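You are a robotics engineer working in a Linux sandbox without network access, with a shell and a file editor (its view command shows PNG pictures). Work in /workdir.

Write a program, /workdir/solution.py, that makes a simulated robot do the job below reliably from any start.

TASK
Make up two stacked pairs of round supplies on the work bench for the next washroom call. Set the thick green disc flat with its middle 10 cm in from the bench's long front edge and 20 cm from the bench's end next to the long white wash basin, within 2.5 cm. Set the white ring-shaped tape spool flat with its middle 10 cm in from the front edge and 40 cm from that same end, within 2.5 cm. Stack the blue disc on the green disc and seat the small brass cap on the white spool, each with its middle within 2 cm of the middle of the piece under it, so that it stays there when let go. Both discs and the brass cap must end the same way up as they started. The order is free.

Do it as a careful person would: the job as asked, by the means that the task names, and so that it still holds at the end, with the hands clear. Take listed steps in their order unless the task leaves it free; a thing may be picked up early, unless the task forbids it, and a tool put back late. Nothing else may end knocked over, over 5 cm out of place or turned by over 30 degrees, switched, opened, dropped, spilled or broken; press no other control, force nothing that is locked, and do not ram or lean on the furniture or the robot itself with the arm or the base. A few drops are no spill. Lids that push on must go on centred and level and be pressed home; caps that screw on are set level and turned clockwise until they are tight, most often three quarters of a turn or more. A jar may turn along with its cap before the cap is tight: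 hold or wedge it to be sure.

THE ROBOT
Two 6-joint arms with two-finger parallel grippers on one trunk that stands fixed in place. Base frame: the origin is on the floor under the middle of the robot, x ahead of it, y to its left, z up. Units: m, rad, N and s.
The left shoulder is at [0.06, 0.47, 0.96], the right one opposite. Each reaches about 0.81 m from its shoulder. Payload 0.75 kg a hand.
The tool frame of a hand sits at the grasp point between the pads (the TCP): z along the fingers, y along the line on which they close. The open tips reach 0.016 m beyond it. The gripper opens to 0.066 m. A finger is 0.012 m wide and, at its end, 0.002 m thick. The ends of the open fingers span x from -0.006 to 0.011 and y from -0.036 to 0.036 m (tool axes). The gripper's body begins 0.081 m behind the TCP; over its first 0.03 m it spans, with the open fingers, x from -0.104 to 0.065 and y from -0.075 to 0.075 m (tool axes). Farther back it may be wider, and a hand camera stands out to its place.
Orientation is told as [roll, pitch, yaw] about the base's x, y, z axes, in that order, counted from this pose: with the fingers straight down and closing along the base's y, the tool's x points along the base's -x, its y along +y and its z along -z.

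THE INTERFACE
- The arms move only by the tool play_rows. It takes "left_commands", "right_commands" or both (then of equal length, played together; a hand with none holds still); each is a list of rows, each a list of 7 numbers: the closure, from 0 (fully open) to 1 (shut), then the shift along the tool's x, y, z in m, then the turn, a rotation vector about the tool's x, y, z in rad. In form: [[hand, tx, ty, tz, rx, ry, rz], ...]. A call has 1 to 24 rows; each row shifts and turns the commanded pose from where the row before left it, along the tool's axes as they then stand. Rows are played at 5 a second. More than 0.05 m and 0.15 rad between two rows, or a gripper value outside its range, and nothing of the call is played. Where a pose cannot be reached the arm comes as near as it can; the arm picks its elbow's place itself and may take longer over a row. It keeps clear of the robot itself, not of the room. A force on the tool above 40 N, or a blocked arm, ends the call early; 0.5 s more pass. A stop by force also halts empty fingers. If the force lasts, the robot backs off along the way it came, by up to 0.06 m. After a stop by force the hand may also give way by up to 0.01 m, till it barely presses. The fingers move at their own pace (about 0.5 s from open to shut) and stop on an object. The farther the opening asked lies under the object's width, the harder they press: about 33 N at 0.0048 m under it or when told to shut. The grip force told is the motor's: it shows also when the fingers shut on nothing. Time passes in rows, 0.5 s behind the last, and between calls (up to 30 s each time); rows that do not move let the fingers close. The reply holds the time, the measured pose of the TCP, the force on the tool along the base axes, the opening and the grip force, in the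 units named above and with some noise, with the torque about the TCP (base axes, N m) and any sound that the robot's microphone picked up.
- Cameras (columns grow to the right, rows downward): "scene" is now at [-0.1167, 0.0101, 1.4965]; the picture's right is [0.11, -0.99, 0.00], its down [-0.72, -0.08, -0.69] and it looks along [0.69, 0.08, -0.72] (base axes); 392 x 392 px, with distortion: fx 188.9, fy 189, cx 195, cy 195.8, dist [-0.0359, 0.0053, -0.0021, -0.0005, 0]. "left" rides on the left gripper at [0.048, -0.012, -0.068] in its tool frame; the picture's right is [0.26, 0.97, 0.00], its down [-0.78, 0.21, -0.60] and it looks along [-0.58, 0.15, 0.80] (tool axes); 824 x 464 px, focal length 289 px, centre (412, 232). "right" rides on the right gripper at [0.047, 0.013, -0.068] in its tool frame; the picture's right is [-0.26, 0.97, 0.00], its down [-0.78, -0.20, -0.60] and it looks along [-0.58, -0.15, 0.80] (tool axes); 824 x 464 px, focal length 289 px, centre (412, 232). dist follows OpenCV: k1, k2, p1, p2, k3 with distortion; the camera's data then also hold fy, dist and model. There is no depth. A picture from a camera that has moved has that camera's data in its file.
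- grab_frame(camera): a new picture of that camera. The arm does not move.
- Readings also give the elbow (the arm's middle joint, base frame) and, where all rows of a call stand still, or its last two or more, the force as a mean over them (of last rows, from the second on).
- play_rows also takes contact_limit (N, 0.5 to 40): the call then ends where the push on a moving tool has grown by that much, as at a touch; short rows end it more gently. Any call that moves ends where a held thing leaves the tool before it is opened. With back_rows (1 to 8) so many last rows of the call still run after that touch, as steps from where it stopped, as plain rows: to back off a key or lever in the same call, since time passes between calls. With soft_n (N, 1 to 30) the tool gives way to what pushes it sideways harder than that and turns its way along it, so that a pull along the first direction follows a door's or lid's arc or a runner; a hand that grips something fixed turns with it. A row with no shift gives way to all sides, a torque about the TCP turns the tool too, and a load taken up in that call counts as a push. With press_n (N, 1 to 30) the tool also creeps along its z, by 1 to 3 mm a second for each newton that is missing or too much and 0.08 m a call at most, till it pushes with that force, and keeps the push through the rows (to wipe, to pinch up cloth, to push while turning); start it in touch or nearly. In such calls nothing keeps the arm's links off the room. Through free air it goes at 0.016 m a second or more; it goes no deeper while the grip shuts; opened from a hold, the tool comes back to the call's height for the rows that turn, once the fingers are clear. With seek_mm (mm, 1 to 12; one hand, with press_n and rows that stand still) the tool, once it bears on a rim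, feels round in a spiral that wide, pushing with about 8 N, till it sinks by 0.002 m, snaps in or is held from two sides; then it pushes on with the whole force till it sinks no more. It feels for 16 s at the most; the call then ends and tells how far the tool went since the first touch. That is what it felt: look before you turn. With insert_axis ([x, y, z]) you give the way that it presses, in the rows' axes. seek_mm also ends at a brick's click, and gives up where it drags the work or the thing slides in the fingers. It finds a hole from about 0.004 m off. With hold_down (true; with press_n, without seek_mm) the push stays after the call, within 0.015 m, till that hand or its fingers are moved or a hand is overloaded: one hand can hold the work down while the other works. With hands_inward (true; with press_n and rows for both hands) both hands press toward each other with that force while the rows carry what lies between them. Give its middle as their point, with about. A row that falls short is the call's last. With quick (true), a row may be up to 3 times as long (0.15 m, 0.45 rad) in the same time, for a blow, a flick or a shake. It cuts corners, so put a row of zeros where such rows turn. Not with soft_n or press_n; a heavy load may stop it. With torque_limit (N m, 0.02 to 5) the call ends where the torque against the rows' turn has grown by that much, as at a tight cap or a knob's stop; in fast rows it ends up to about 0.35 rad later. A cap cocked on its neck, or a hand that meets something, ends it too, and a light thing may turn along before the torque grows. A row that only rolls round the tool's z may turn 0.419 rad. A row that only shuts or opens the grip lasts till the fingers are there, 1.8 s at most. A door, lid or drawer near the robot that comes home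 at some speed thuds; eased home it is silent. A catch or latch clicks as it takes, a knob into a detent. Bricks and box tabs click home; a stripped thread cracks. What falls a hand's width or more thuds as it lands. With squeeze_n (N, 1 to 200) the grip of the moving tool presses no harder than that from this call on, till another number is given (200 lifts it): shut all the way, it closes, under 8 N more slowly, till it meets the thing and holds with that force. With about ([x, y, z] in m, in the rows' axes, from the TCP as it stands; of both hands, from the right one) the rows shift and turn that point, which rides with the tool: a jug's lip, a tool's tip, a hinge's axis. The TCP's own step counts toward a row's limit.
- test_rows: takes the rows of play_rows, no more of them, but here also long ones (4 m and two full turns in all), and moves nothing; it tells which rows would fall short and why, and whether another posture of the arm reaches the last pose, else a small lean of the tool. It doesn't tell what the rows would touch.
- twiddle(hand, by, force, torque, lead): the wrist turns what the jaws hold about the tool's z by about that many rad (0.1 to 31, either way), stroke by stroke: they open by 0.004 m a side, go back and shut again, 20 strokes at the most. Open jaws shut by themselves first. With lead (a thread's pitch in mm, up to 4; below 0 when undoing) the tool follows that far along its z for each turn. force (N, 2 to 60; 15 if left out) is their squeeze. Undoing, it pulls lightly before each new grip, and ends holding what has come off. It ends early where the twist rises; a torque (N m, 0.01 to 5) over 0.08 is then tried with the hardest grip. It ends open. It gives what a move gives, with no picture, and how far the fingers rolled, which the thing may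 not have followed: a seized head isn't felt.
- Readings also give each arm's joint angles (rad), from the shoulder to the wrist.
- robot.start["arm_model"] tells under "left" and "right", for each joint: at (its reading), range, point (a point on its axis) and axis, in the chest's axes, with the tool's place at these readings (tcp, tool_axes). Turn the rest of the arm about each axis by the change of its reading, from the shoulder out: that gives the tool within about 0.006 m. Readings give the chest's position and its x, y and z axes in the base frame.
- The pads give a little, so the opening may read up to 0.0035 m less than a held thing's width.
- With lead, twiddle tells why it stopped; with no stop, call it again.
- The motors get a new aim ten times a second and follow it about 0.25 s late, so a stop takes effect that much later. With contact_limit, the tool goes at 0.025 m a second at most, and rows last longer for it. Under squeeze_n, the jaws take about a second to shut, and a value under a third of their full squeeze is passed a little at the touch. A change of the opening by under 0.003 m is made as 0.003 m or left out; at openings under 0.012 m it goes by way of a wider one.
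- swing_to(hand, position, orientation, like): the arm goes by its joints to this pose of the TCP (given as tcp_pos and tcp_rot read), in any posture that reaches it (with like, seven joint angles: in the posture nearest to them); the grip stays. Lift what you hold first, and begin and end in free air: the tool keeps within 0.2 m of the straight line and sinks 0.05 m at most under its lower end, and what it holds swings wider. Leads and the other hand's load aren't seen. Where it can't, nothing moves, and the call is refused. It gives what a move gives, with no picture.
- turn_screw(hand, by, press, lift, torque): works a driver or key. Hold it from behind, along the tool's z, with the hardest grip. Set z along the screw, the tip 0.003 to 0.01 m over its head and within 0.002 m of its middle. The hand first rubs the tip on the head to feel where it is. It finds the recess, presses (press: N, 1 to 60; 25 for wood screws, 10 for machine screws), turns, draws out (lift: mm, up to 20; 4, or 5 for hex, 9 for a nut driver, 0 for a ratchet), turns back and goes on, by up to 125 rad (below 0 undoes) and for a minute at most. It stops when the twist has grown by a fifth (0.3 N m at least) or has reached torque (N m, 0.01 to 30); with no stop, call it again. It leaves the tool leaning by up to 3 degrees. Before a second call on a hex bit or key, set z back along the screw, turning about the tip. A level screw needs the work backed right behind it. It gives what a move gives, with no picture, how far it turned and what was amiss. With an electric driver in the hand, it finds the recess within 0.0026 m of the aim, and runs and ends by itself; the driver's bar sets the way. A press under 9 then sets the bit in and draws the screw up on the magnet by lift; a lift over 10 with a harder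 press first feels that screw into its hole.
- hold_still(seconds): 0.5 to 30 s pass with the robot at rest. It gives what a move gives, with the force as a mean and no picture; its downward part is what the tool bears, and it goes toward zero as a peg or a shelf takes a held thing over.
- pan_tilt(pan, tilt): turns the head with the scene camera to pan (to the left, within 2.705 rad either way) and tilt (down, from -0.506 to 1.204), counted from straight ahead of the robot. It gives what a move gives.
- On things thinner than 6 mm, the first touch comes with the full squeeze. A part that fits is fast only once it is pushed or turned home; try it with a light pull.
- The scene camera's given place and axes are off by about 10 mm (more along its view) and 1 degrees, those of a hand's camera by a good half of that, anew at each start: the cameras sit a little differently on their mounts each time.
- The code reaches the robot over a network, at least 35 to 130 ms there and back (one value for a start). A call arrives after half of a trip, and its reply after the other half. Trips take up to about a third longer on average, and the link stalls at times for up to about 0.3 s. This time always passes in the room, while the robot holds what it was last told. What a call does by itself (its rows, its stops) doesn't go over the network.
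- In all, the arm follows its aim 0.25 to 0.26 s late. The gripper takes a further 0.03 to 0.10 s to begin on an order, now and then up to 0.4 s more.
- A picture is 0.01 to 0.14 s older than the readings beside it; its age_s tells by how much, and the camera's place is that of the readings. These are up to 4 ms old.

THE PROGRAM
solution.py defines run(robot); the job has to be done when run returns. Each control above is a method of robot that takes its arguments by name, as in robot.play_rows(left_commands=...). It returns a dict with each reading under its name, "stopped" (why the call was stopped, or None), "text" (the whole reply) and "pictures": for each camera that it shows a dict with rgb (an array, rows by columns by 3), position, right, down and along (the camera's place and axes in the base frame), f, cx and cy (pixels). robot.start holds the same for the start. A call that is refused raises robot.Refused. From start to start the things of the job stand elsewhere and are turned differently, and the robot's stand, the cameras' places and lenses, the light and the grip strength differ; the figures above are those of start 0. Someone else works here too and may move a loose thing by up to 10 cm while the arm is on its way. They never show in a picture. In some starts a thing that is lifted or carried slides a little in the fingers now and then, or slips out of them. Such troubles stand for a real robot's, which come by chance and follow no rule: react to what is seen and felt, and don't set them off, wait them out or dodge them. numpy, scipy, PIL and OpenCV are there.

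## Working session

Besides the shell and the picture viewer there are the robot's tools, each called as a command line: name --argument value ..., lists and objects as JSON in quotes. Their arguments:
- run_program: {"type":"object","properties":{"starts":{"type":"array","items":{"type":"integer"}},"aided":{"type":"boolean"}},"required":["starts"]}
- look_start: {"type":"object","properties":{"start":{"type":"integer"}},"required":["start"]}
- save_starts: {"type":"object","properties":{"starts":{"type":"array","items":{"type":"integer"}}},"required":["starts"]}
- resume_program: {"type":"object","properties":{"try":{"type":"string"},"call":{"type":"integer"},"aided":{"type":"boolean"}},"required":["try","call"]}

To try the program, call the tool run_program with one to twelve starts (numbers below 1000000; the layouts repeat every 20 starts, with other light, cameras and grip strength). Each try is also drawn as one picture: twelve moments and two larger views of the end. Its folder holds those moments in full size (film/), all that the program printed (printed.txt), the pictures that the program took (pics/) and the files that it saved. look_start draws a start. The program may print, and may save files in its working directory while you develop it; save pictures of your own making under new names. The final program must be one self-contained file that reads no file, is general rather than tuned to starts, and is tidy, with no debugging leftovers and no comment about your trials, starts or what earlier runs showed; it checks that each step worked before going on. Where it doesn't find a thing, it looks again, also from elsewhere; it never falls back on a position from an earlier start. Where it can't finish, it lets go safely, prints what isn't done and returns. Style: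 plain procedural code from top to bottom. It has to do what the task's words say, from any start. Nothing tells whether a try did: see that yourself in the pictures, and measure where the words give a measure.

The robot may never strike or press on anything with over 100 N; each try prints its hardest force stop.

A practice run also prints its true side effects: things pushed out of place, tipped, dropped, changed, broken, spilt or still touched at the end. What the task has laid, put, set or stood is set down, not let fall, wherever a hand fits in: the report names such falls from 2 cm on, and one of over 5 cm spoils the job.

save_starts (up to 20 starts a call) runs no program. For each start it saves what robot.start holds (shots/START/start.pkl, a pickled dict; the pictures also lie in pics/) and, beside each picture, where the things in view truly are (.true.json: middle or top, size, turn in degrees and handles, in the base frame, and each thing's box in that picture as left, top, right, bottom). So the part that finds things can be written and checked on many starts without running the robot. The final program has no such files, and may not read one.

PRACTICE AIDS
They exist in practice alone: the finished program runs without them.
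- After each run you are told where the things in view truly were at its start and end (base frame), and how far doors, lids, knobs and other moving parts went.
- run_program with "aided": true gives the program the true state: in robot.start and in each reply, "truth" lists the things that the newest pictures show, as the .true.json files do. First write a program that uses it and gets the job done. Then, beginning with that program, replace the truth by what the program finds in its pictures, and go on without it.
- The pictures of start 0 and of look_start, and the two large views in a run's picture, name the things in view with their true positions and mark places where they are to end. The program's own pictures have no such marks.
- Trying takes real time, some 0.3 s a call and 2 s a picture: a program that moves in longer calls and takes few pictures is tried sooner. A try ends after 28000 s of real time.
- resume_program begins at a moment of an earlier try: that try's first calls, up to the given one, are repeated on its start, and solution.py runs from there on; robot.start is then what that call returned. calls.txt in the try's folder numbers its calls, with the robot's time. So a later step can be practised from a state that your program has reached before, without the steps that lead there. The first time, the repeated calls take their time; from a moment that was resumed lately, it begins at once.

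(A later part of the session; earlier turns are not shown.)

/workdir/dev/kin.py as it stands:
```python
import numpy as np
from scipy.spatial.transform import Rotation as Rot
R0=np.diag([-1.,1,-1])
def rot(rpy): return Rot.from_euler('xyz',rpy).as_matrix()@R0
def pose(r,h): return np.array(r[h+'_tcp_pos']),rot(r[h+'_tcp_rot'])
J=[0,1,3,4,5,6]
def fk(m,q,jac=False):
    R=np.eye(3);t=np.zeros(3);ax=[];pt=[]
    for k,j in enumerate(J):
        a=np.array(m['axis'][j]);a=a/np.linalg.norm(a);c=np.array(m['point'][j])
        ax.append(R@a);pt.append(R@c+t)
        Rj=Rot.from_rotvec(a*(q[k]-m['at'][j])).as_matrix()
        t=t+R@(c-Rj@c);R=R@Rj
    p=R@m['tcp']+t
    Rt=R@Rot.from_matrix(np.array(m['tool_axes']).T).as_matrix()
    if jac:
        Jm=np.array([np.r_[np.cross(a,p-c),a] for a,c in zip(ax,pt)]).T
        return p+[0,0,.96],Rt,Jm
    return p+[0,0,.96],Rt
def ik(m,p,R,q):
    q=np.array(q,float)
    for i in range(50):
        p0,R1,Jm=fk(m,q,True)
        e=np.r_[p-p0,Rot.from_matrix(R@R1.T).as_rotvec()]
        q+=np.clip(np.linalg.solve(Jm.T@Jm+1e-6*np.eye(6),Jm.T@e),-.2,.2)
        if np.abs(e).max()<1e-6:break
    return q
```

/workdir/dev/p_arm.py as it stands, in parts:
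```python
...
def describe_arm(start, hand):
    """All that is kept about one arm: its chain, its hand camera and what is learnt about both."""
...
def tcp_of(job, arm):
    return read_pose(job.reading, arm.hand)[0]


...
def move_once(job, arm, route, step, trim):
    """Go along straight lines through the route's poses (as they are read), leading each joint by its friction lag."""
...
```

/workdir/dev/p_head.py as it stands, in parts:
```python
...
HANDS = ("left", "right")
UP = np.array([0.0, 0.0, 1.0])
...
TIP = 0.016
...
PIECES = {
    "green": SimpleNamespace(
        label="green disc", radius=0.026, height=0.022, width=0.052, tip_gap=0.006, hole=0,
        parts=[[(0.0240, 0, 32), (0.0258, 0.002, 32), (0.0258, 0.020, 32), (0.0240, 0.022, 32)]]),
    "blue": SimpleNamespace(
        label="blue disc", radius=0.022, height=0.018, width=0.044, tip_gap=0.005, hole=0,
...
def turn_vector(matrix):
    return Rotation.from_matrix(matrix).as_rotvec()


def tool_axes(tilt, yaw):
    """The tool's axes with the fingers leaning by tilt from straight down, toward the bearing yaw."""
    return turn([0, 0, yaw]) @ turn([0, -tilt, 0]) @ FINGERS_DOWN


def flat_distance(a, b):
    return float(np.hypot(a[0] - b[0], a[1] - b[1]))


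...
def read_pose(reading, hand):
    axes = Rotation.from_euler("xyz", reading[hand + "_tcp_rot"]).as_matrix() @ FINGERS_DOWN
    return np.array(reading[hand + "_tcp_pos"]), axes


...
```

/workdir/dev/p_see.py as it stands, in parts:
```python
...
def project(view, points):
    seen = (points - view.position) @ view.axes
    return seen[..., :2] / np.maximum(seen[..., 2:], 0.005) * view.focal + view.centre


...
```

```bash
cd /workdir; cat dev/p_arm.py; echo ------------; cat dev/p_see.py
```

```text
# ---------------------------------------------------------------- the arms

def describe_arm(start, hand):
    """All that is kept about one arm: its chain, its hand camera and what is learnt about both."""
    model = start["arm_model"][hand]
    chest = np.array(start["chest axes"]).T
    points = np.array(model["point"])[JOINTS] @ chest.T + start["chest position"]
    spins = np.array(model["axis"])[JOINTS] @ chest.T
    tcp = chest @ model["tcp"] + start["chest position"]
    position, axes = read_pose(start, hand)
    picture = start["pictures"][hand]
    eye = axes.T @ (np.array(picture["position"]) - position)
    upper, fore = points[2] - points[1], points[4] - points[2]
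    bend = np.arccos(upper @ fore / np.linalg.norm(upper) / np.linalg.norm(fore))
    at = np.array(model["at"])[JOINTS]
    return SimpleNamespace(
        hand=hand, points=points, spins=spins / np.linalg.norm(spins, axis=1)[:, None], at=at, tcp=tcp,
        axes=chest @ Rotation.from_matrix(np.array(model["tool_axes"]).T).as_matrix(),
        shoulder=points[1], reach=np.linalg.norm(upper) + np.linalg.norm(fore),
        hand_length=np.linalg.norm(tcp - points[4]), straight=at[ELBOW] - bend,
        aim=(position, axes), closure=0.0, held=None,
        lag_rising=np.array([-0.003, 0.010, -0.008, -0.002, 0.000, -0.002]),
        lag_falling=np.array([0.003, 0.046, 0.015, 0.002, 0.008, 0.002]),
        mount=axes.T @ camera_axes(picture), given_eye=eye, eye=eye.copy(), eye_known=False,
        twist=np.eye(3), twist_known=False)


def forward(arm, joints):
    """The tool's position, axes and Jacobian at these joint angles."""
    rotation, shift = np.eye(3), np.zeros(3)
    spins, points = [], []
    for spin, point, angle in zip(arm.spins, arm.points, joints - arm.at):
        spins.append(rotation @ spin)
        points.append(rotation @ point + shift)
        step = turn(spin * angle)
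        shift = shift + rotation @ (point - step @ point)
        rotation = rotation @ step
    position = rotation @ arm.tcp + shift
    spins = np.array(spins)
    return position, rotation @ arm.axes, np.c_[np.cross(spins, position - np.array(points)), spins].T


def inverse(arm, position, axes, joints, still_shoulder=False):
    """The joint angles near the given ones for this pose; with a still shoulder the tool's pitch gives way."""
    joints = joints.copy()
    for _ in range(30):
        now, now_axes, jacobian = forward(arm, joints)
        error = np.r_[position - now, turn_vector(axes @ now_axes.T)]
        weights = np.r_[np.ones(3), np.full(3, 0.02 if still_shoulder else 0.3)]
        jacobian = jacobian * weights[:, None]
        if still_shoulder:
            jacobian[:, SHOULDER] = 0
        step = np.linalg.solve(jacobian.T @ jacobian + 1e-6 * np.eye(6), jacobian.T @ (error * weights))
        step *= min(1.0, 0.2 / max(np.abs(step).max(), 1e-9))
        joints += step
        joints[ELBOW] = max(joints[ELBOW], arm.straight + 0.1)
        if np.abs(step).max() < 1e-4:
            break
    return joints


def joints_of(job, arm, pose):
    return inverse(arm, *pose, np.array(job.reading[arm.hand + "_joint angles"])[JOINTS])


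def tcp_of(job, arm):
    return read_pose(job.reading, arm.hand)[0]


def opening_of(job, arm):
    return job.reading[arm.hand + "_opening"]


def rows_between(start, end, closure):
    shift, spin = end[0] - start[0], turn_vector(start[1].T @ end[1])
    count = int(max(np.linalg.norm(shift) / 0.045, np.linalg.norm(spin) / 0.14)) + 1
    return [[float(closure), *((start[1] @ turn(spin * i / count)).T @ shift / count).tolist(),
             *(spin / count).tolist()] for i in range(count)]


def play(job, arm, rows, end, **options):
    """Play rows that lead the commanded pose to end. Tells why the robot stopped early, if it did."""
    for first in range(0, len(rows), 24):
        job.reading = job.robot.play_rows(**{arm.hand + "_commands": rows[first:first + 24]}, **options)
        if job.reading["stopped"]:
            arm.aim = read_pose(job.reading, arm.hand)
            return job.reading["stopped"]
    arm.aim = end
    return None


def move_once(job, arm, route, step, trim):
    """Go along straight lines through the route's poses (as they are read), leading each joint by its friction lag."""
    pose = read_pose(job.reading, arm.hand)
    first = joints = joints_of(job, arm, pose)
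    lag = joints - joints_of(job, arm, arm.aim)
    if trim:
        end = forward(arm, inverse(arm, *route[-1], joints, still_shoulder=True))[:2]
        trim = np.linalg.norm(turn_vector(end[1].T @ route[-1][1])) < 0.025
        route = [end] if trim else route
    path = []
    for position, axes in route:
        spin = turn_vector(pose[1].T @ axes)
        count = int(max(np.linalg.norm(position - pose[0]) / step, np.linalg.norm(spin) / (5 * step))) + 1
        for share in np.arange(1, count + 1) / count:
            joints = inverse(arm, pose[0] + share * (position - pose[0]), pose[1] @ turn(spin * share), joints, trim)
            path.append(joints)
        pose = position, axes
    rows, aim, joints = [], arm.aim, first
    for index, ahead in enumerate(path):
        pull = np.clip((ahead - joints) / 0.003, -1, 1)
        lag = lag + np.abs(pull) * (np.where(pull > 0, arm.lag_rising, arm.lag_falling) - lag)
        for target in ([joints, ahead] if index == 0 and len(path) > 1 else [ahead]):
            command = target - lag
            command[ELBOW] = max(command[ELBOW], arm.straight + 0.08)
            following = forward(arm, command)[:2]
            rows += rows_between(aim, following, arm.closure)
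            aim = following
        joints = ahead
    stopped = play(job, arm, rows + [[float(arm.closure), 0, 0, 0, 0, 0, 0]], aim)
    if not stopped:
        learn_lag(job, arm, first, pull)
    return stopped


def learn_lag(job, arm, before, pull):
    joints = joints_of(job, arm, read_pose(job.reading, arm.hand))
    lag = joints - joints_of(job, arm, arm.aim)
    slid = np.abs(joints - before) > 0.004
    rising = np.where(slid, pull > 0.9, lag < arm.lag_rising)
    falling = np.where(slid, pull < -0.9, lag > arm.lag_falling)
    surprise = np.clip(rising * (lag - arm.lag_rising) + falling * (lag - arm.lag_falling), -0.02, 0.02)
    arm.lag_rising = arm.lag_rising + surprise * np.where(rising, 0.6, 0.2)
    arm.lag_falling = np.maximum(arm.lag_falling + surprise * np.where(falling, 0.6, 0.2), arm.lag_rising + 0.002)

------------

# ---------------------------------------------------------------- pictures

def camera_rays(picture, pixels):
    """Unit rays through these pixels, in the camera's axes."""
    matrix = np.array([[picture["f"], 0, picture["cx"]], [0, picture.get("fy", picture["f"]), picture["cy"]], [0, 0, 1]])
    flat = cv2.undistortPoints(np.array(pixels, float).reshape(-1, 1, 2), matrix,
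                               np.array(picture.get("dist", np.zeros(5)), float)).reshape(-1, 2)
    rays = np.c_[flat, np.ones(len(flat))]
    return rays / np.linalg.norm(rays, axis=1)[:, None]


def square_to_room(picture, guess, doubt, hidden=None):
    """The camera's axes, near the guess, in which the picture's straight lines run along the room's three axes."""
    grey = cv2.cvtColor(picture["rgb"], cv2.COLOR_RGB2GRAY)
    lines = cv2.createLineSegmentDetector().detect((255 * (grey / 255) ** 0.7).astype(np.uint8))[0]
    if lines is None:
        return guess
    lines = lines.reshape(-1, 4)
    length = np.hypot(*(lines[:, 2:] - lines[:, :2]).T)
    keep = length > picture["f"] / 16
    if hidden is not None:
        keep &= sample(hidden, (lines[:, :2] + lines[:, 2:]) / 2) < 0.5
    if keep.sum() < 6:
        return guess
    ends = camera_rays(picture, lines[keep, :2]), camera_rays(picture, lines[keep, 2:])
    normals, middles = np.cross(*ends), ends[0] + ends[1]
    normals /= np.linalg.norm(normals, axis=1)[:, None]
    middles /= np.linalg.norm(middles, axis=1)[:, None]
    noise = 0.003 + 0.35 / np.minimum(length[keep], 200)
    axes, each = guess, np.arange(len(noise))
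    for slack in np.r_[1.5 * doubt * 0.7 ** np.arange(10), 0, 0, 0]:
        across = np.sqrt(1 - np.minimum((middles @ axes.T) ** 2, 0.98))
        errors = normals @ axes.T / across
        nearest = np.abs(errors).argmin(axis=1)
        errors = errors[each, nearest]
        slopes = np.cross(normals @ axes.T, np.eye(3)[nearest]) / across[each, nearest][:, None]
        weights = 1 / noise ** 2 / (1 + (errors / (1.5 * noise + slack)) ** 2) ** 2
        axes = turn(-np.linalg.solve((slopes.T * weights) @ slopes + np.eye(3) / doubt ** 2,
                                     slopes.T @ (weights * errors) + turn_vector(axes @ guess.T) / doubt ** 2)) @ axes
    return axes


def sample(image, pixels):
    return ndimage.map_coordinates(image, [pixels[..., 1], pixels[..., 0]], order=1, mode="nearest")


def project(view, points):
    seen = (points - view.position) @ view.axes
    return seen[..., :2] / np.maximum(seen[..., 2:], 0.005) * view.focal + view.centre


def likeness_maps(rgb):
    """For each piece, how much each pixel looks like it, once the colour cast is taken out."""
    image = cv2.GaussianBlur(rgb.astype(np.float32), (0, 0), 0.7)
    few = image[::4, ::4].reshape(-1, 3)
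    few = few[few.mean(axis=1) >= np.median(few.mean(axis=1))]
    cast = np.median(few / (few.mean(axis=1)[:, None] + 1), axis=0)
    red, green, blue = cv2.split(image / (cast / cast.mean()))
    return {"green": (green - np.maximum(red, blue)) / (green + 12),
            "blue": (blue - np.maximum(red, green)) / (blue + 12),
            "cap": 0.7 * np.minimum(1.5 * (green - blue), red - blue) / (np.maximum(red, green) + 12),
            "spool": np.minimum(np.minimum(red, green), blue) / (np.median(few) + 60)}


def nearest_edges(image, pixels, normals, span):
    """How far out along each normal the image falls most steeply, and by how much it falls there."""
    steps = np.arange(-span - 1.5, span + 1.51, 0.5)
    profiles = sample(image, pixels[:, None] + steps[None, :, None] * normals[:, None])
    falls = profiles[:, :-4] - profiles[:, 4:]
    steps = steps[2:-2]
    best = (falls * (1 - 0.5 * (steps / (span + 1)) ** 2))[:, 1:-1].argmax(axis=1) + 1
    before, peak, after = (falls[np.arange(len(best)), best + k] for k in (-1, 0, 1))
    fine = np.clip(0.5 * (before - after) / np.minimum(before - 2 * peak + after, -1e-6), -1, 1)
    return steps[best] + 0.5 * fine, peak


def border_points(view, corners, spacing):
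    """Points along the closed line through the corners, with their outward normals in the picture."""
    pixels = project(view, corners)
    sides = np.roll(pixels, -1, axis=0) - pixels
    lengths = np.linalg.norm(sides, axis=1) + 1e-9
    walked = np.r_[0, np.cumsum(lengths)]
    count = int(np.clip(walked[-1] / spacing, 16, 120))
    stops = (np.arange(count) + 0.5) * walked[-1] / count
    side = np.searchsorted(walked, stops) - 1
    share = ((stops - walked[side]) / lengths[side])[:, None]
    points = corners[side] * (1 - share) + np.roll(corners, -1, axis=0)[side] * share
    normals = (sides[:, ::-1] * [1, -1] / lengths[:, None])[side]
    outward = np.sign(np.sum(normals * (project(view, points) - pixels.mean(axis=0))))
    return points, normals * outward


# ---------------------------------------------------------------- the fingers in the picture

def finger_outline(side, opening, back):
    """The corners of a finger's outline as its camera sees it, from the tip to so far back (tool axes)."""
    inner = opening / 2
    return np.array([[-0.0052 - 0.33 * back, side * (inner + 0.08 * back), TIP - back],
                     [-0.0052, side * inner, TIP], [0.0052, side * inner, TIP],
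                     [0.0052, side * (inner + 0.0008), TIP],
                     [0.0052 + 0.23 * back, side * (inner + 0.0008 + 0.32 * back), TIP - back]])


def tool_view(arm, picture, eye):
    return SimpleNamespace(position=eye, axes=arm.mount, focal=picture["f"],
                           centre=np.array([picture["cx"], picture["cy"]]))


def finger_mask(arm, picture, opening):
    """The pixels that the fingers hide, with a margin."""
    mask = np.zeros(picture["rgb"].shape[:2], np.uint8)
    view = tool_view(arm, picture, arm.eye)
    for side in (-1, 1):
        corners = project(view, finger_outline(side, opening, 0.03))
        for end, root in ((0, 1), (4, 3)):
            way = corners[end] - corners[root]
            corners[end] = corners[root] + 1500 * way / np.linalg.norm(way)
        cv2.fillPoly(mask, [np.round(corners).astype(np.int32)], 1)
    margin = 9 if arm.eye_known else 61
    return cv2.dilate(mask, np.ones((margin, margin), np.uint8)).astype(np.float32)


def find_eye(arm, picture, opening):
    """The camera's true place on the hand, from where it sees the fingertips; None if they are not clear."""
    dark = -np.log(cv2.GaussianBlur(picture["rgb"].mean(axis=2).astype(np.float32), (0, 0), 0.7) + 60)
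    view = tool_view(arm, picture, arm.given_eye.copy())
    fingers = []
    for side in (-1, 1):
        corners = finger_outline(side, opening, 0.02)
        points, normals = border_points(view, corners, 3)
        keep = points[:, 2] > TIP - 0.019
        fingers.append((points[keep], normals[keep]))
    grid = np.mgrid[-45:46:1.5, -45:46:1.5].reshape(2, -1).T
    targets = []
    for points, normals in fingers:
        pixels = project(view, points) + grid[:, None]
        contrast = sample(dark, pixels - 3 * normals) - sample(dark, pixels + 3 * normals)
        targets.append(pixels[np.minimum(contrast, 0.3).mean(axis=1).argmax()])
    points, normals = (np.vstack(part) for part in zip(*fingers))
    targets, strength = np.vstack(targets), np.ones(len(points))
    for span in (6, 4, 3, 2, 2):
        view.position = view.position - fit_shift(view, points, normals, targets, strength, span / 3)[0][:3]
        pixels = project(view, points)
        offsets, fall = nearest_edges(dark, pixels, normals, span)
        targets, strength = pixels + offsets[:, None] * normals, np.clip(fall / 0.15, 0, 1)
    good = np.mean((np.abs(offsets) < 1.2) & (fall > 0.04))
    return view.position if good > 0.75 and np.linalg.norm(view.position - arm.given_eye) < 0.02 else None


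def fit_shift(view, points, normals, targets, strength, slack, middle=None):
    """The shift of the points (and their turn about the upright through middle) that lays them on the targets' edges."""
    change = np.zeros(4)
    for _ in range(4):
        sweep = np.zeros_like(points) if middle is None else np.cross(UP, points - middle)
        moved = points + change[:3] + change[3] * sweep
        pixels = project(view, moved)
        slopes = np.stack([np.sum((project(view, moved + 1e-5 * way) - pixels) * normals, axis=1) / 1e-5
                           for way in (*np.eye(3), sweep)], axis=1)
        errors = np.sum((targets - pixels) * normals, axis=1)
        weights = strength / (1 + (errors / (slack if change.any() else 4 * slack)) ** 2)
        stiffness = (slopes.T * weights) @ slopes + np.diag([1e3, 1e3, 1e3, 3])
        change += np.linalg.solve(stiffness, slopes.T @ (weights * errors))
    return change, stiffness


# ---------------------------------------------------------------- the pieces in the picture

def hulls(view, name, place, yaw):
    """For each convex part of a piece, the corners on its silhouette."""
    found = []
    for part in PIECES[name].parts:
        corners = place + np.vstack([circle(*ring, yaw) for ring in part])
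        found.append(corners[cv2.convexHull(project(view, corners).astype(np.float32), returnPoints=False)[:, 0]])
    return found


def outline(view, name, place, yaw):
    """Points on the edges of a piece, with the normals that lead off it."""
    piece, parts = PIECES[name], hulls(view, name, place, yaw)
    edges = []
    for part in parts:
        points, normals = border_points(view, part, 3)
        for other in parts:
            if other is not part:
                shape = project(view, other).astype(np.float32)
                free = [cv2.pointPolygonTest(shape, tuple(pixel), False) < 0 for pixel in project(view, points)]
                points, normals = points[free], normals[free]
        edges.append((points, normals))
    if piece.hole:
        points, normals = border_points(view, place + circle(piece.hole, piece.height, 24), 3)
        edges.append((points, -normals))
    return [np.vstack(part) for part in zip(*edges)]


def in_sight(view, pixels, hidden):
    size = np.array(hidden.shape[::-1])
    return (pixels > 3).all(axis=-1) & (pixels < size - 4).all(axis=-1) & (sample(hidden, pixels) < 0.5)


def fit_piece(view, name, place, yaw, hidden, spans=(7, 5, 3, 2, 1.5)):
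    """Lay a piece's outline on the picture's edges, from a first guess. None if too little of it shows."""
    image = view.maps[name]
    for span in spans:
        points, normals = outline(view, name, place, yaw)
        pixels = project(view, points)
        size = np.ptp(pixels, axis=0).max()
        shown = in_sight(view, pixels, hidden)
        if shown.mean() < 0.35 or not 8 < size < 400 or (place - view.position) @ view.axes[:, 2] < 0.03:
            return None
        points, normals, pixels = points[shown], normals[shown], pixels[shown]
        span *= np.clip(size / 60, 0.6, 2) if span > 2 else 1
        offsets, fall = nearest_edges(image, pixels, normals, span)
        change, stiffness = fit_shift(view, points, normals, pixels + offsets[:, None] * normals,
                                      np.clip(fall / 0.1, 0, 1), max(0.6, span / 4), place if name == "cap" else None)
        place, yaw = place + change[:3], yaw + np.clip(change[3], -0.2, 0.2)
    match = np.mean(np.clip(fall / 0.05, 0, 1) / (1 + (offsets / (0.8 + size / 150)) ** 4))
    doubt = float(np.sqrt(np.linalg.eigvalsh(np.linalg.inv(stiffness)[:3, :3])[-1]))
    return SimpleNamespace(place=place, yaw=yaw, match=float(match), shown=float(shown.mean()), doubt=doubt, size=size)
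```

```bash
cd /workdir; cat dev/an8.py; echo -----; cat dev/explore3.py; echo ----; cat dev/explore1.py; cat dev/mont.py
```

```text
import pickle,sys,time
src=''.join(open(f'dev/{n}.py').read() for n in('p_head','p_arm','p_see')); exec(src)
np.set_printoptions(precision=1,suppress=True,linewidth=200)
eyes={h:[] for h in HANDS}
for i in range(20):
    s=pickle.load(open(f'shots/{i}/start.pkl','rb'))
    out=[]
    for h in HANDS:
        a=describe_arm(s,h);t=time.time();e=find_eye(a,s['pictures'][h],s[h+'_opening'])
        out.append(None if e is None else (e-a.given_eye)*1e3)
        if e is not None: eyes[h].append(e-a.given_eye)
    print(i,*out,round(time.time()-t,2),a.straight,a.reach,a.hand_length)
for h in HANDS: print(np.mean(eyes[h],0)*1e3,np.std(eyes[h],0)*1e3)
T,V=pickle.load(open('dev/v0.pkl','rb'))
start,LOG=pickle.load(open('runs/003_start0/log.pkl','rb'))
arms={h:describe_arm(start,h) for h in HANDS}
for k,v in enumerate(V):
    if k in(11,12,13):continue
    a=arms[v['h']];p=v['p'];e=find_eye(a,p,.0659)
    if e is not None: a.eye=e;a.eye_known=True
    view=SimpleNamespace(position=v['C'],axes=v['R'],focal=p['f'],centre=np.array([p['cx'],p['cy']]),maps=likeness_maps(p['rgb']))
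    hid=finger_mask(a,p,.0659)
    print(k,v['h'],None if e is None else e*1e3,end=' ')
    for n,(pos,yaw) in T.items():
        f=fit_piece(view,n,pos+[0,0,.004],yaw+np.pi/6,hid,(10,7,5,3,2,1.5,1.5))
        if f: print(' |',n,(f.place-pos)*1e3,'m%.2f s%.2f d%.1f'%(f.match,f.shown,f.doubt*1e3),end='')
    print()
-----
import numpy as np, pickle, time
from scipy.spatial.transform import Rotation as Rot
R0=np.diag([-1.,1,-1])
LOG=[]
def run(robot):
    def sw(h,p,rpy):
        try: r=robot.swing_to(hand=h,position=p,orientation=rpy)
        except robot.Refused as e: print(e); return
        print(h,r[h+'_tcp_pos'],r[h+'_tcp_rot'],r['stopped']); return r
    def pic(r,c): LOG.append(dict(r=r,pic=robot.grab_frame(camera=c)['pictures'][c]))
    sw('right',[.35,-.45,1.15],[0,0,0])
    sw('left',[.35,.15,1.12],[0,0,0])
    r=sw('right',[.35,-.12,1.15],[0,-1.0,1.57]); pic(r,'right')
    r=sw('left',[.35,.15,1.12],[0,0,-1.57]); pic(r,'right')
    r=sw('left',[.35,.15,1.12],[0,0,1.57]); pic(r,'right')
    r=sw('left',[.35,.08,1.17],[0,0,0]); pic(r,'right')
    r=sw('left',[.35,.08,1.17],[0,0,1.57]); pic(r,'right')
    pickle.dump((robot.start,LOG),open('log.pkl','wb'))
----
import numpy as np, pickle, time
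from scipy.spatial.transform import Rotation as Rot
R0=np.diag([-1.,1,-1])
SH={'left':np.array([.06,.47,.96]),'right':np.array([.06,-.47,.96])}
LOG=[]
def rot(rpy): return Rot.from_euler('xyz',rpy).as_matrix()@R0
def pose(r,h): return np.array(r[h+'_tcp_pos']),rot(r[h+'_tcp_rot'])
def rows_to(p,R,p1,R1,g,step=.03,ang=.12):
    rv=Rot.from_matrix(R.T@R1).as_rotvec()
    n=int(max(1,np.ceil(np.linalg.norm(p1-p)/step),np.ceil(np.linalg.norm(rv)/ang)))
    out=[]
    for i in range(n):
        Ri=R@Rot.from_rotvec(rv*i/n).as_matrix()
        out.append([g]+list(map(float,Ri.T@(p1-p)/n))+list(map(float,rv/n)))
    return out
def run(robot):
    r=robot.start
    cmd={h:pose(r,h) for h in SH}
    def go(h,p,tilt,dyaw=0,g=0,tag=''):
        p=np.array(p,float)
        yaw=np.arctan2(p[1]-SH[h][1],p[0]-SH[h][0])+dyaw
        R=rot([0,-np.radians(tilt),yaw])
        rows=rows_to(*cmd[h],p,R,g)
        t=time.time()
        for i in range(0,len(rows),24):
            r=robot.play_rows(**{h+'_commands':rows[i:i+24]})
        cmd[h]=(p,R)
        pm,Rm=pose(r,h)
        print(h,p,tilt,'err',np.round(pm-p,4),np.round(np.degrees(Rot.from_matrix(Rm@R.T).as_rotvec()),2),r['stopped'],r[h+'_wrist_force'],list(r.get('pictures',{})),round(time.time()-t,1),r['clock'])
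        LOG.append(dict(hand=h,cmd=(p,R),r=r,tag=tag))
        if h not in r.get('pictures',{}):
            r2=robot.grab_frame(camera=h)
            LOG.append(dict(hand=h,cmd=(p,R),r=r2,tag=tag))
        return r
    r=go('left',[.36,.25,1.10],0)
    print(r['text']); print(list(r))
    for p,t in [([.45,.3,1.05],0),([.5,.3,1.0],0),([.5,.2,1.0],10),([.52,.15,.97],20),([.53,.15,.95],30),([.55,.13,.94],40),([.5,.35,.96],10),([.5,.35,.96],25),([.45,.2,1.05],-10),([.3,.5,1.1],0)]:
        go('left',p,t)
    for g in (.3,.6,1,0): go('left',[.3,.5,1.1],0,g=g)
    r=robot.grab_frame(camera='scene'); LOG.append(dict(hand='scene',r=r)); print(r['text'])
    for p,t in [([.35,-.4,1.12],0),([.4,-.2,1.10],0),([.45,-.15,1.05],0),([.5,-.25,1.0],0),([.5,-.1,1.0],10),([.52,-.08,.97],20),([.53,-.03,.95],30),([.55,0,.94],45),([.5,-.26,.95],10),([.5,-.26,.95],25),([.4,-.1,1.05],-10),([.3,-.4,1.12],0)]:
        go('right',p,t)
    pickle.dump((robot.start,LOG),open('log.pkl','wb'))
import sys,cv2,numpy as np,glob
def mont(files,out,cols=2,scale=1.0):
    ims=[]
    for f in files:
        im=cv2.imread(f)
        if im.shape[:2]!=(464,824):
            c=np.zeros((464,824,3),np.uint8); s=min(464/im.shape[0],824/im.shape[1]); im=cv2.resize(im,None,fx=s,fy=s); c[:im.shape[0],:im.shape[1]]=im[:464,:824]; im=c
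        cv2.putText(im,f.split('/')[-1][:-4],(5,20),0,.7,(0,255,255),2)
        ims.append(cv2.resize(im,None,fx=scale,fy=scale,interpolation=cv2.INTER_AREA))
    while len(ims)%cols: ims.append(ims[0]*0)
    cv2.imwrite(out,np.vstack([np.hstack(ims[i:i+cols]) for i in range(0,len(ims),cols)]))
if __name__=='__main__':
    mont(sys.argv[4:],sys.argv[1],int(sys.argv[2]),float(sys.argv[3]))
```

```bash
cd /workdir; cat shots/0/pics/000_scene.true.json | head -c 3500; ls runs/003_start0/pics | head -80; cat dev/an7.py
```

```text
{"time_s": 0.0, "things": [{"name": "rim block", "centre": [0.563, -0.231, 0.871], "size": [0.052, 0.052, 0.022], "yaw": 148.0, "tilt": 0, "foot_top_z": [0.86, 0.882], "box": [255, 183, 267, 193]}, {"name": "thread tape spool", "centre": [0.592, 0.421, 0.867], "size": [0.044, 0.044, 0.015], "yaw": -105.0, "tilt": 0, "foot_top_z": [0.86, 0.875], "box": [126, 171, 135, 178]}, {"name": "cistern tablet", "centre": [0.615, 0.074, 0.869], "size": [0.044, 0.044, 0.018], "yaw": 67.0, "tilt": 0, "foot_top_z": [0.86, 0.878], "box": [194, 172, 203, 180]}, {"name": "brass stop end", "centre": [0.582, 0.268, 0.869], "size": [0.023, 0.026, 0.019], "yaw": 98.0, "tilt": 0, "foot_top_z": [0.86, 0.879], "box": [157, 175, 162, 181]}]}000_left.json
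000_left.png
000_right.json
000_right.png
000_scene.json
000_scene.png
002_left.json
002_left.png
004_left.json
004_left.png
006_left.json
006_left.png
009_left.json
009_left.png
011_left.json
011_left.png
013_left.json
013_left.png
015_left.json
015_left.png
018_left.json
018_left.png
020_left.json
020_left.png
022_left.json
022_left.png
025_left.json
025_left.png
027_left.json
027_left.png
029_left.json
029_left.png
031_left.json
031_left.png
033_left.json
033_left.png
034_scene.json
034_scene.png
036_right.json
036_right.png
038_right.json
038_right.png
041_right.json
041_right.png
043_right.json
043_right.png
045_right.json
045_right.png
047_right.json
047_right.png
050_right.json
050_right.png
052_right.json
052_right.png
054_right.json
054_right.png
057_right.json
057_right.png
059_right.json
059_right.png
062_right.json
062_right.png
import pickle,sys; sys.path.insert(0,'dev')
from kin import *; from vis0 import *
np.set_printoptions(precision=2,suppress=True,linewidth=200)
start,LOG=pickle.load(open('runs/003_start0/log.pkl','rb'))
NM={'rim block':'green','cistern tablet':'blue','thread tape spool':'spool','brass stop end':'cap'}
T={NM[t['name']]:(np.r_[t['centre'][:2],.86],np.radians(t['yaw'])) for t in start['truth'] if t['name'] in NM}
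EYE={'left':np.array([46.07,-8.7,-70.14])/1e3,'right':np.array([42.89,13,-59.38])/1e3}
V=[]
for L in LOG:
    r=L['r']
    if 'clock' in r: last=r
    for c,p in r.get('pictures',{}).items():
        if c=='scene':continue
        t,Rt=pose(last,c);R=axes(p);R1,sd=manhattan(p,R)
        V.append(dict(p=p,R=R1,C=t+R1@R.T@Rt@EYE[c],h=c,t=t))
pickle.dump((T,V),open('dev/v0.pkl','wb'))
def ring(r,z,n=48,yaw=0):
    a=yaw+np.arange(n)*2*np.pi/n; return np.c_[r*np.cos(a),r*np.sin(a),np.full(n,z)]
def proj(v,X):
    d=(X-v['C'])@v['R']; return d[:,:2]/d[:,2:]*v['p']['f']+[v['p']['cx'],v['p']['cy']]
ims=[]
for i,k in [(3,'spool'),(8,'spool'),(5,'cap'),(4,'cap'),(6,'blue'),(22,'blue'),(24,'green'),(19,'green'),(22,'spool')]:
    v=V[i];pos,yaw=T[k]
    rs={'spool':[(.022,0),(.022,.0145),(.011,.0145)],'cap':[(.0133,0,6,yaw+np.pi/6),(.0133,.008,6,yaw+np.pi/6),(.0105,.019)],'blue':[(.022,0),(.022,.018)],'green':[(.026,0),(.026,.022)]}[k]
    c=proj(v,pos[None]+[0,0,.01])[0].astype(int);s=70
    im=cv2.resize(cv2.getRectSubPix(v['p']['rgb'][:,:,::-1].copy(),(2*s+1,2*s+1),tuple(map(float,c))),None,fx=4,fy=4,interpolation=cv2.INTER_CUBIC)
    for a in rs:
        uv=(proj(v,ring(*a)+pos)-c+s+.5)*4-.5
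        cv2.polylines(im,[(uv*16).astype(np.int32)],True,(0,0,255),1,cv2.LINE_AA,4)
    ims.append(im)
cv2.imwrite('pics/a.png',cv2.resize(np.vstack([np.hstack(ims[i:i+3]) for i in (0,3,6)]),None,fx=.8,fy=.8))
```

View /workdir/start0/pics/000_scene.png

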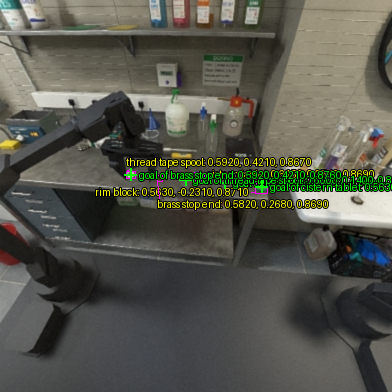

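```bash
cd /workdir; cat > dev/lib.py <<'E'
import pickle,sys,time,glob,json
import numpy as np
def load(names=('p_head','p_arm','p_see')):
    g={}
    exec(''.join(open(f'/workdir/dev/{n}.py').read() for n in names),g)
    return g
NM={'rim block':'green','cistern tablet':'blue','thread tape spool':'spool','brass stop end':'cap'}
np.set_printoptions(precision=1,suppress=True,linewidth=220)
E
cat > dev/an9.py <<'E'
import sys; sys.path.insert(0,'dev')
from lib import *
globals().update(load())
T,V=pickle.load(open('dev/v0.pkl','rb'))
ims=[]
for i,k in [(3,'spool'),(8,'spool'),(7,'spool'),(5,'cap'),(4,'cap'),(3,'cap')]:
    v=V[i];p=v['p'];pos,yaw=T[k]
    view=SimpleNamespace(position=v['C'],axes=v['R'],focal=p['f'],centre=np.array([p['cx'],p['cy']]))
    c=project(view,pos[None]+[0,0,.012])[0];s=45
    print(i,k,c,v['C']-pos)
    ims.append(cv2.resize(cv2.getRectSubPix(p['rgb'][:,:,::-1].copy(),(2*s+1,2*s+1),tuple(map(float,c))),None,fx=5,fy=5,interpolation=cv2.INTER_CUBIC))
cv2.imwrite('pics/a.png',np.vstack([np.hstack(ims[i:i+3]) for i in (0,3)]))
E
python3 dev/an9.py
```

```text
3 spool [749.1 124.8] [-0.1 -0.2  0.2]
8 spool [522.3 202.5] [-0.2 -0.1  0.1]
7 spool [512.1 240.7] [-0.1 -0.1  0.2]
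5 cap [757.  105.2] [-0.1 -0.1  0.1]
4 cap [658.5  92.3] [-0.1 -0.1  0.2]
3 cap [518.3 163.3] [-0.1 -0.   0.2]
```

View /workdir/pics/a.png

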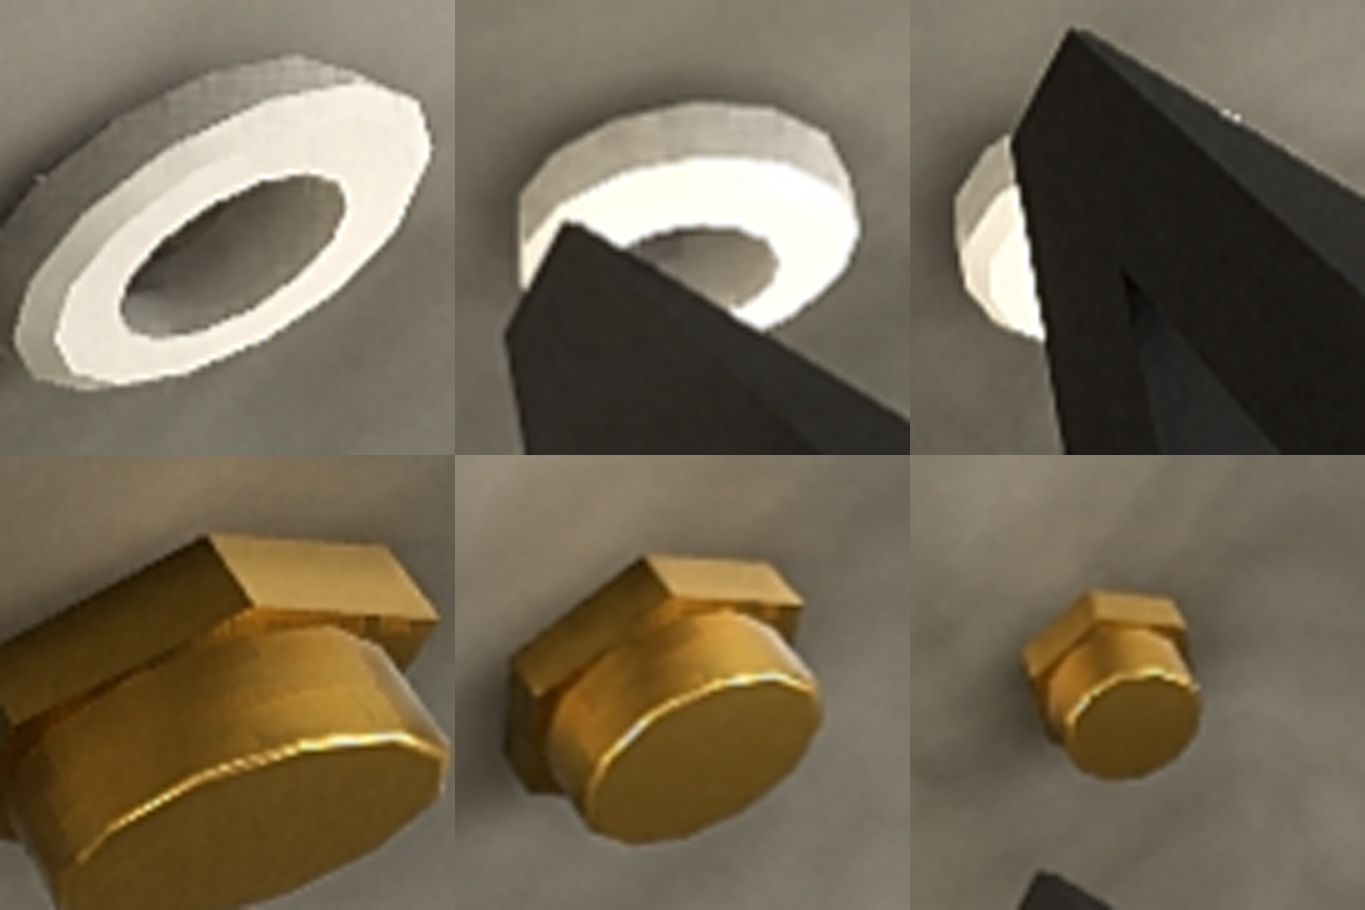

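```bash
cd /workdir; P=runs/003_start0/pics; python3 dev/mont.py pics/a.png 2 0.8 $P/002_left.png $P/004_left.png $P/031_left.png $P/038_right.png $P/041_right.png $P/059_right.png
```

```text
(no output)
```

View /workdir/pics/a.png

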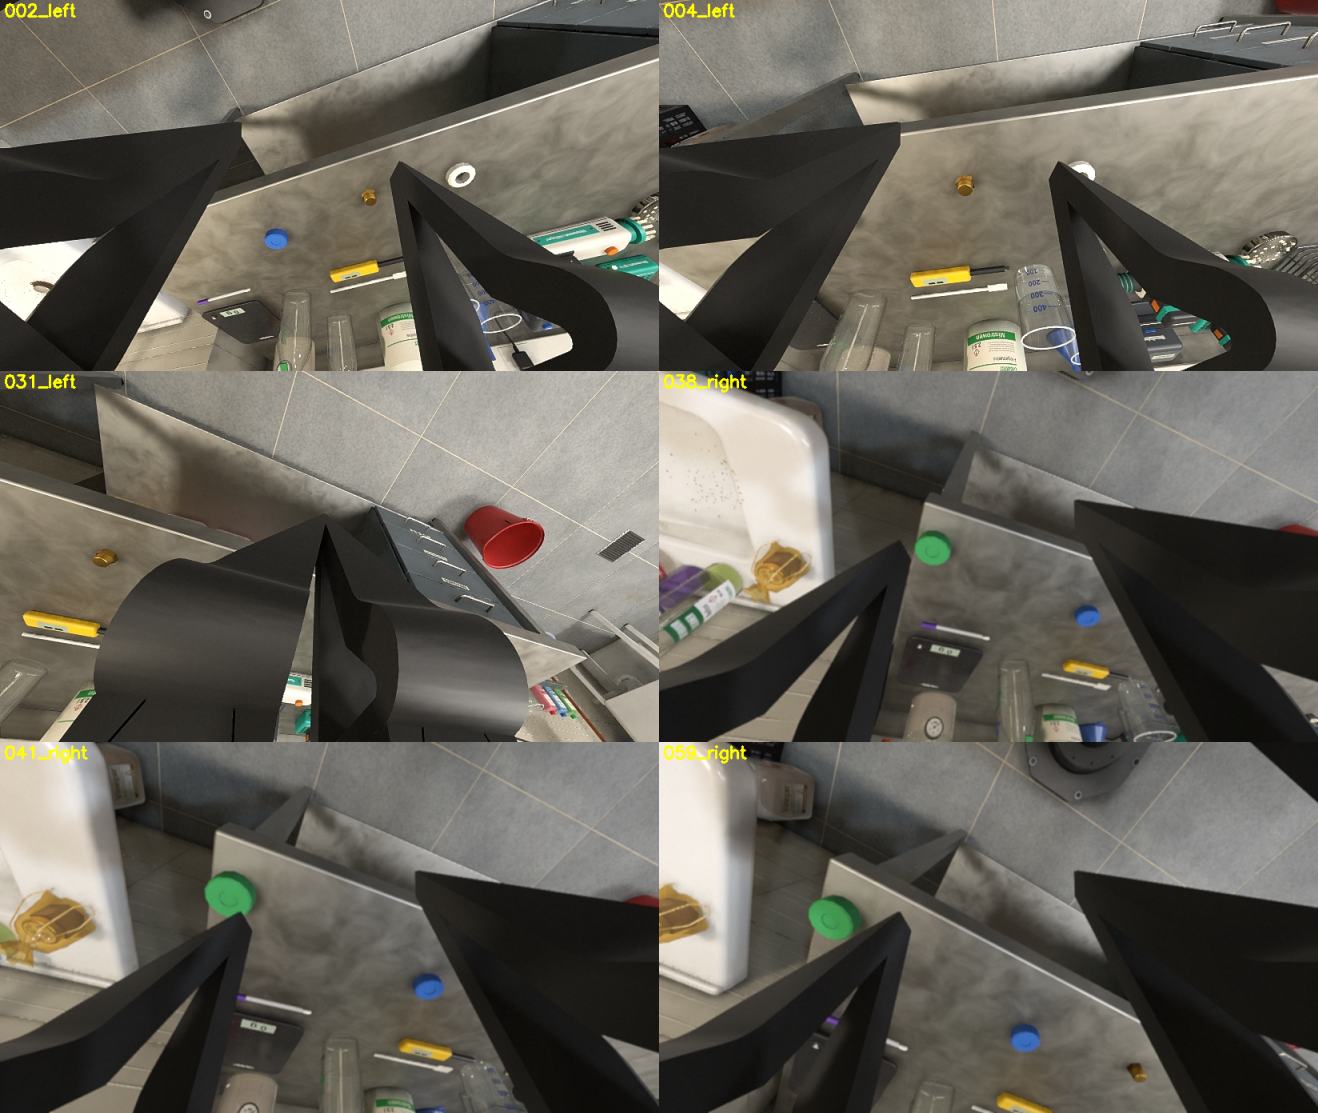

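```bash
cd /workdir; cat > dev/explore4.py <<'E'

import pickle
np.set_printoptions(precision=1,suppress=True,linewidth=220)
NM={'rim block':'green','cistern tablet':'blue','thread tape spool':'spool','brass stop end':'cap'}
LOG=[]
def move(job, arm, route, step=0.025, tolerance=0.003, trims=2):
    stopped = move_once(job, arm, route, step, False)
    errs=[(tcp_of(job,arm)-route[-1][0])*1e3]
    for _ in range(trims):
        if np.linalg.norm(tcp_of(job,arm)-route[-1][0])<tolerance: break
        stopped = move_once(job, arm, route[-1:], step, True) or stopped
        errs.append((tcp_of(job,arm)-route[-1][0])*1e3)
    print(arm.hand,route[-1][0]*1e3,*errs,stopped,'elb %.2f'%job.reading[arm.hand+'_joint angles'][3],arm.lag_rising*1e3,arm.lag_falling*1e3,np.degrees(turn_vector(read_pose(job.reading,arm.hand)[1]@route[-1][1].T)),job.reading['clock'])
def run(robot):
    job=SimpleNamespace(robot=robot,reading=robot.start)
    arms={h:describe_arm(robot.start,h) for h in HANDS}
    T={NM[t['name']]:np.r_[t['centre'][:2],.86] for t in robot.start['truth'] if t['name'] in NM}
    def pic(h,tag):
        r=robot.grab_frame(camera=h)
        LOG.append(dict(h=h,tag=tag,r=job.reading,p=r['pictures'][h],truth=r['truth']))
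        T.update({NM[t['name']]:np.r_[t['centre'][:2],.86] for t in r['truth'] if t['name'] in NM})
    for h,s in (('left',1),('right',-1)):
        a=arms[h];p=np.array([.36,s*.38,1.12])
        job.reading=robot.swing_to(hand=h,position=p.tolist(),orientation=[0,-.35,-s*.26]); a.aim=(p,tool_axes(.35,-s*.26))
    pic('scene','scene')
    for h,s,names in (('right',-1,('green','blue')),('left',1,('cap','spool'))):
        a=arms[h]
        for p,t in (([.40,s*.24,1.12],.52),([.42,s*.10,1.10],.52),([.44,s*.28,1.03],.3)):
            move(job,a,[(np.array(p),tool_axes(t,-s*.26))],trims=0); pic(h,'survey')
        for n in names:
            if n not in T: continue
            c=T[n];d=flat_distance(c,a.shoulder)
            if d>.72: continue
            t=np.radians(np.interp(d,[.62,.66,.70,.72],[20,30,42,48]));yaw=np.arctan2(*(c-a.shoulder)[1::-1])
            R=tool_axes(t,yaw);u=np.array([np.cos(yaw),np.sin(yaw),0])
            g=c+u*.006*np.sin(t)+UP*(PIECES[n].tip_gap+.0052*np.sin(t))-TIP*R[:,2]
            move(job,a,[(g+UP*.07-u*.02,R)],trims=0);pic(h,'hover '+n)
            move(job,a,[(g+UP*.03,R)],step=.01);pic(h,'low '+n)
            move(job,a,[(g+UP*.08,R)],trims=0)
        move(job,a,[(np.array([.36,s*.38,1.12]),tool_axes(.35,-s*.26))],trims=0)
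    pickle.dump((robot.start,LOG),open('log.pkl','wb'))
E
cat dev/p_head.py dev/p_arm.py dev/explore4.py > solution.py
```

```text
(no output)
```

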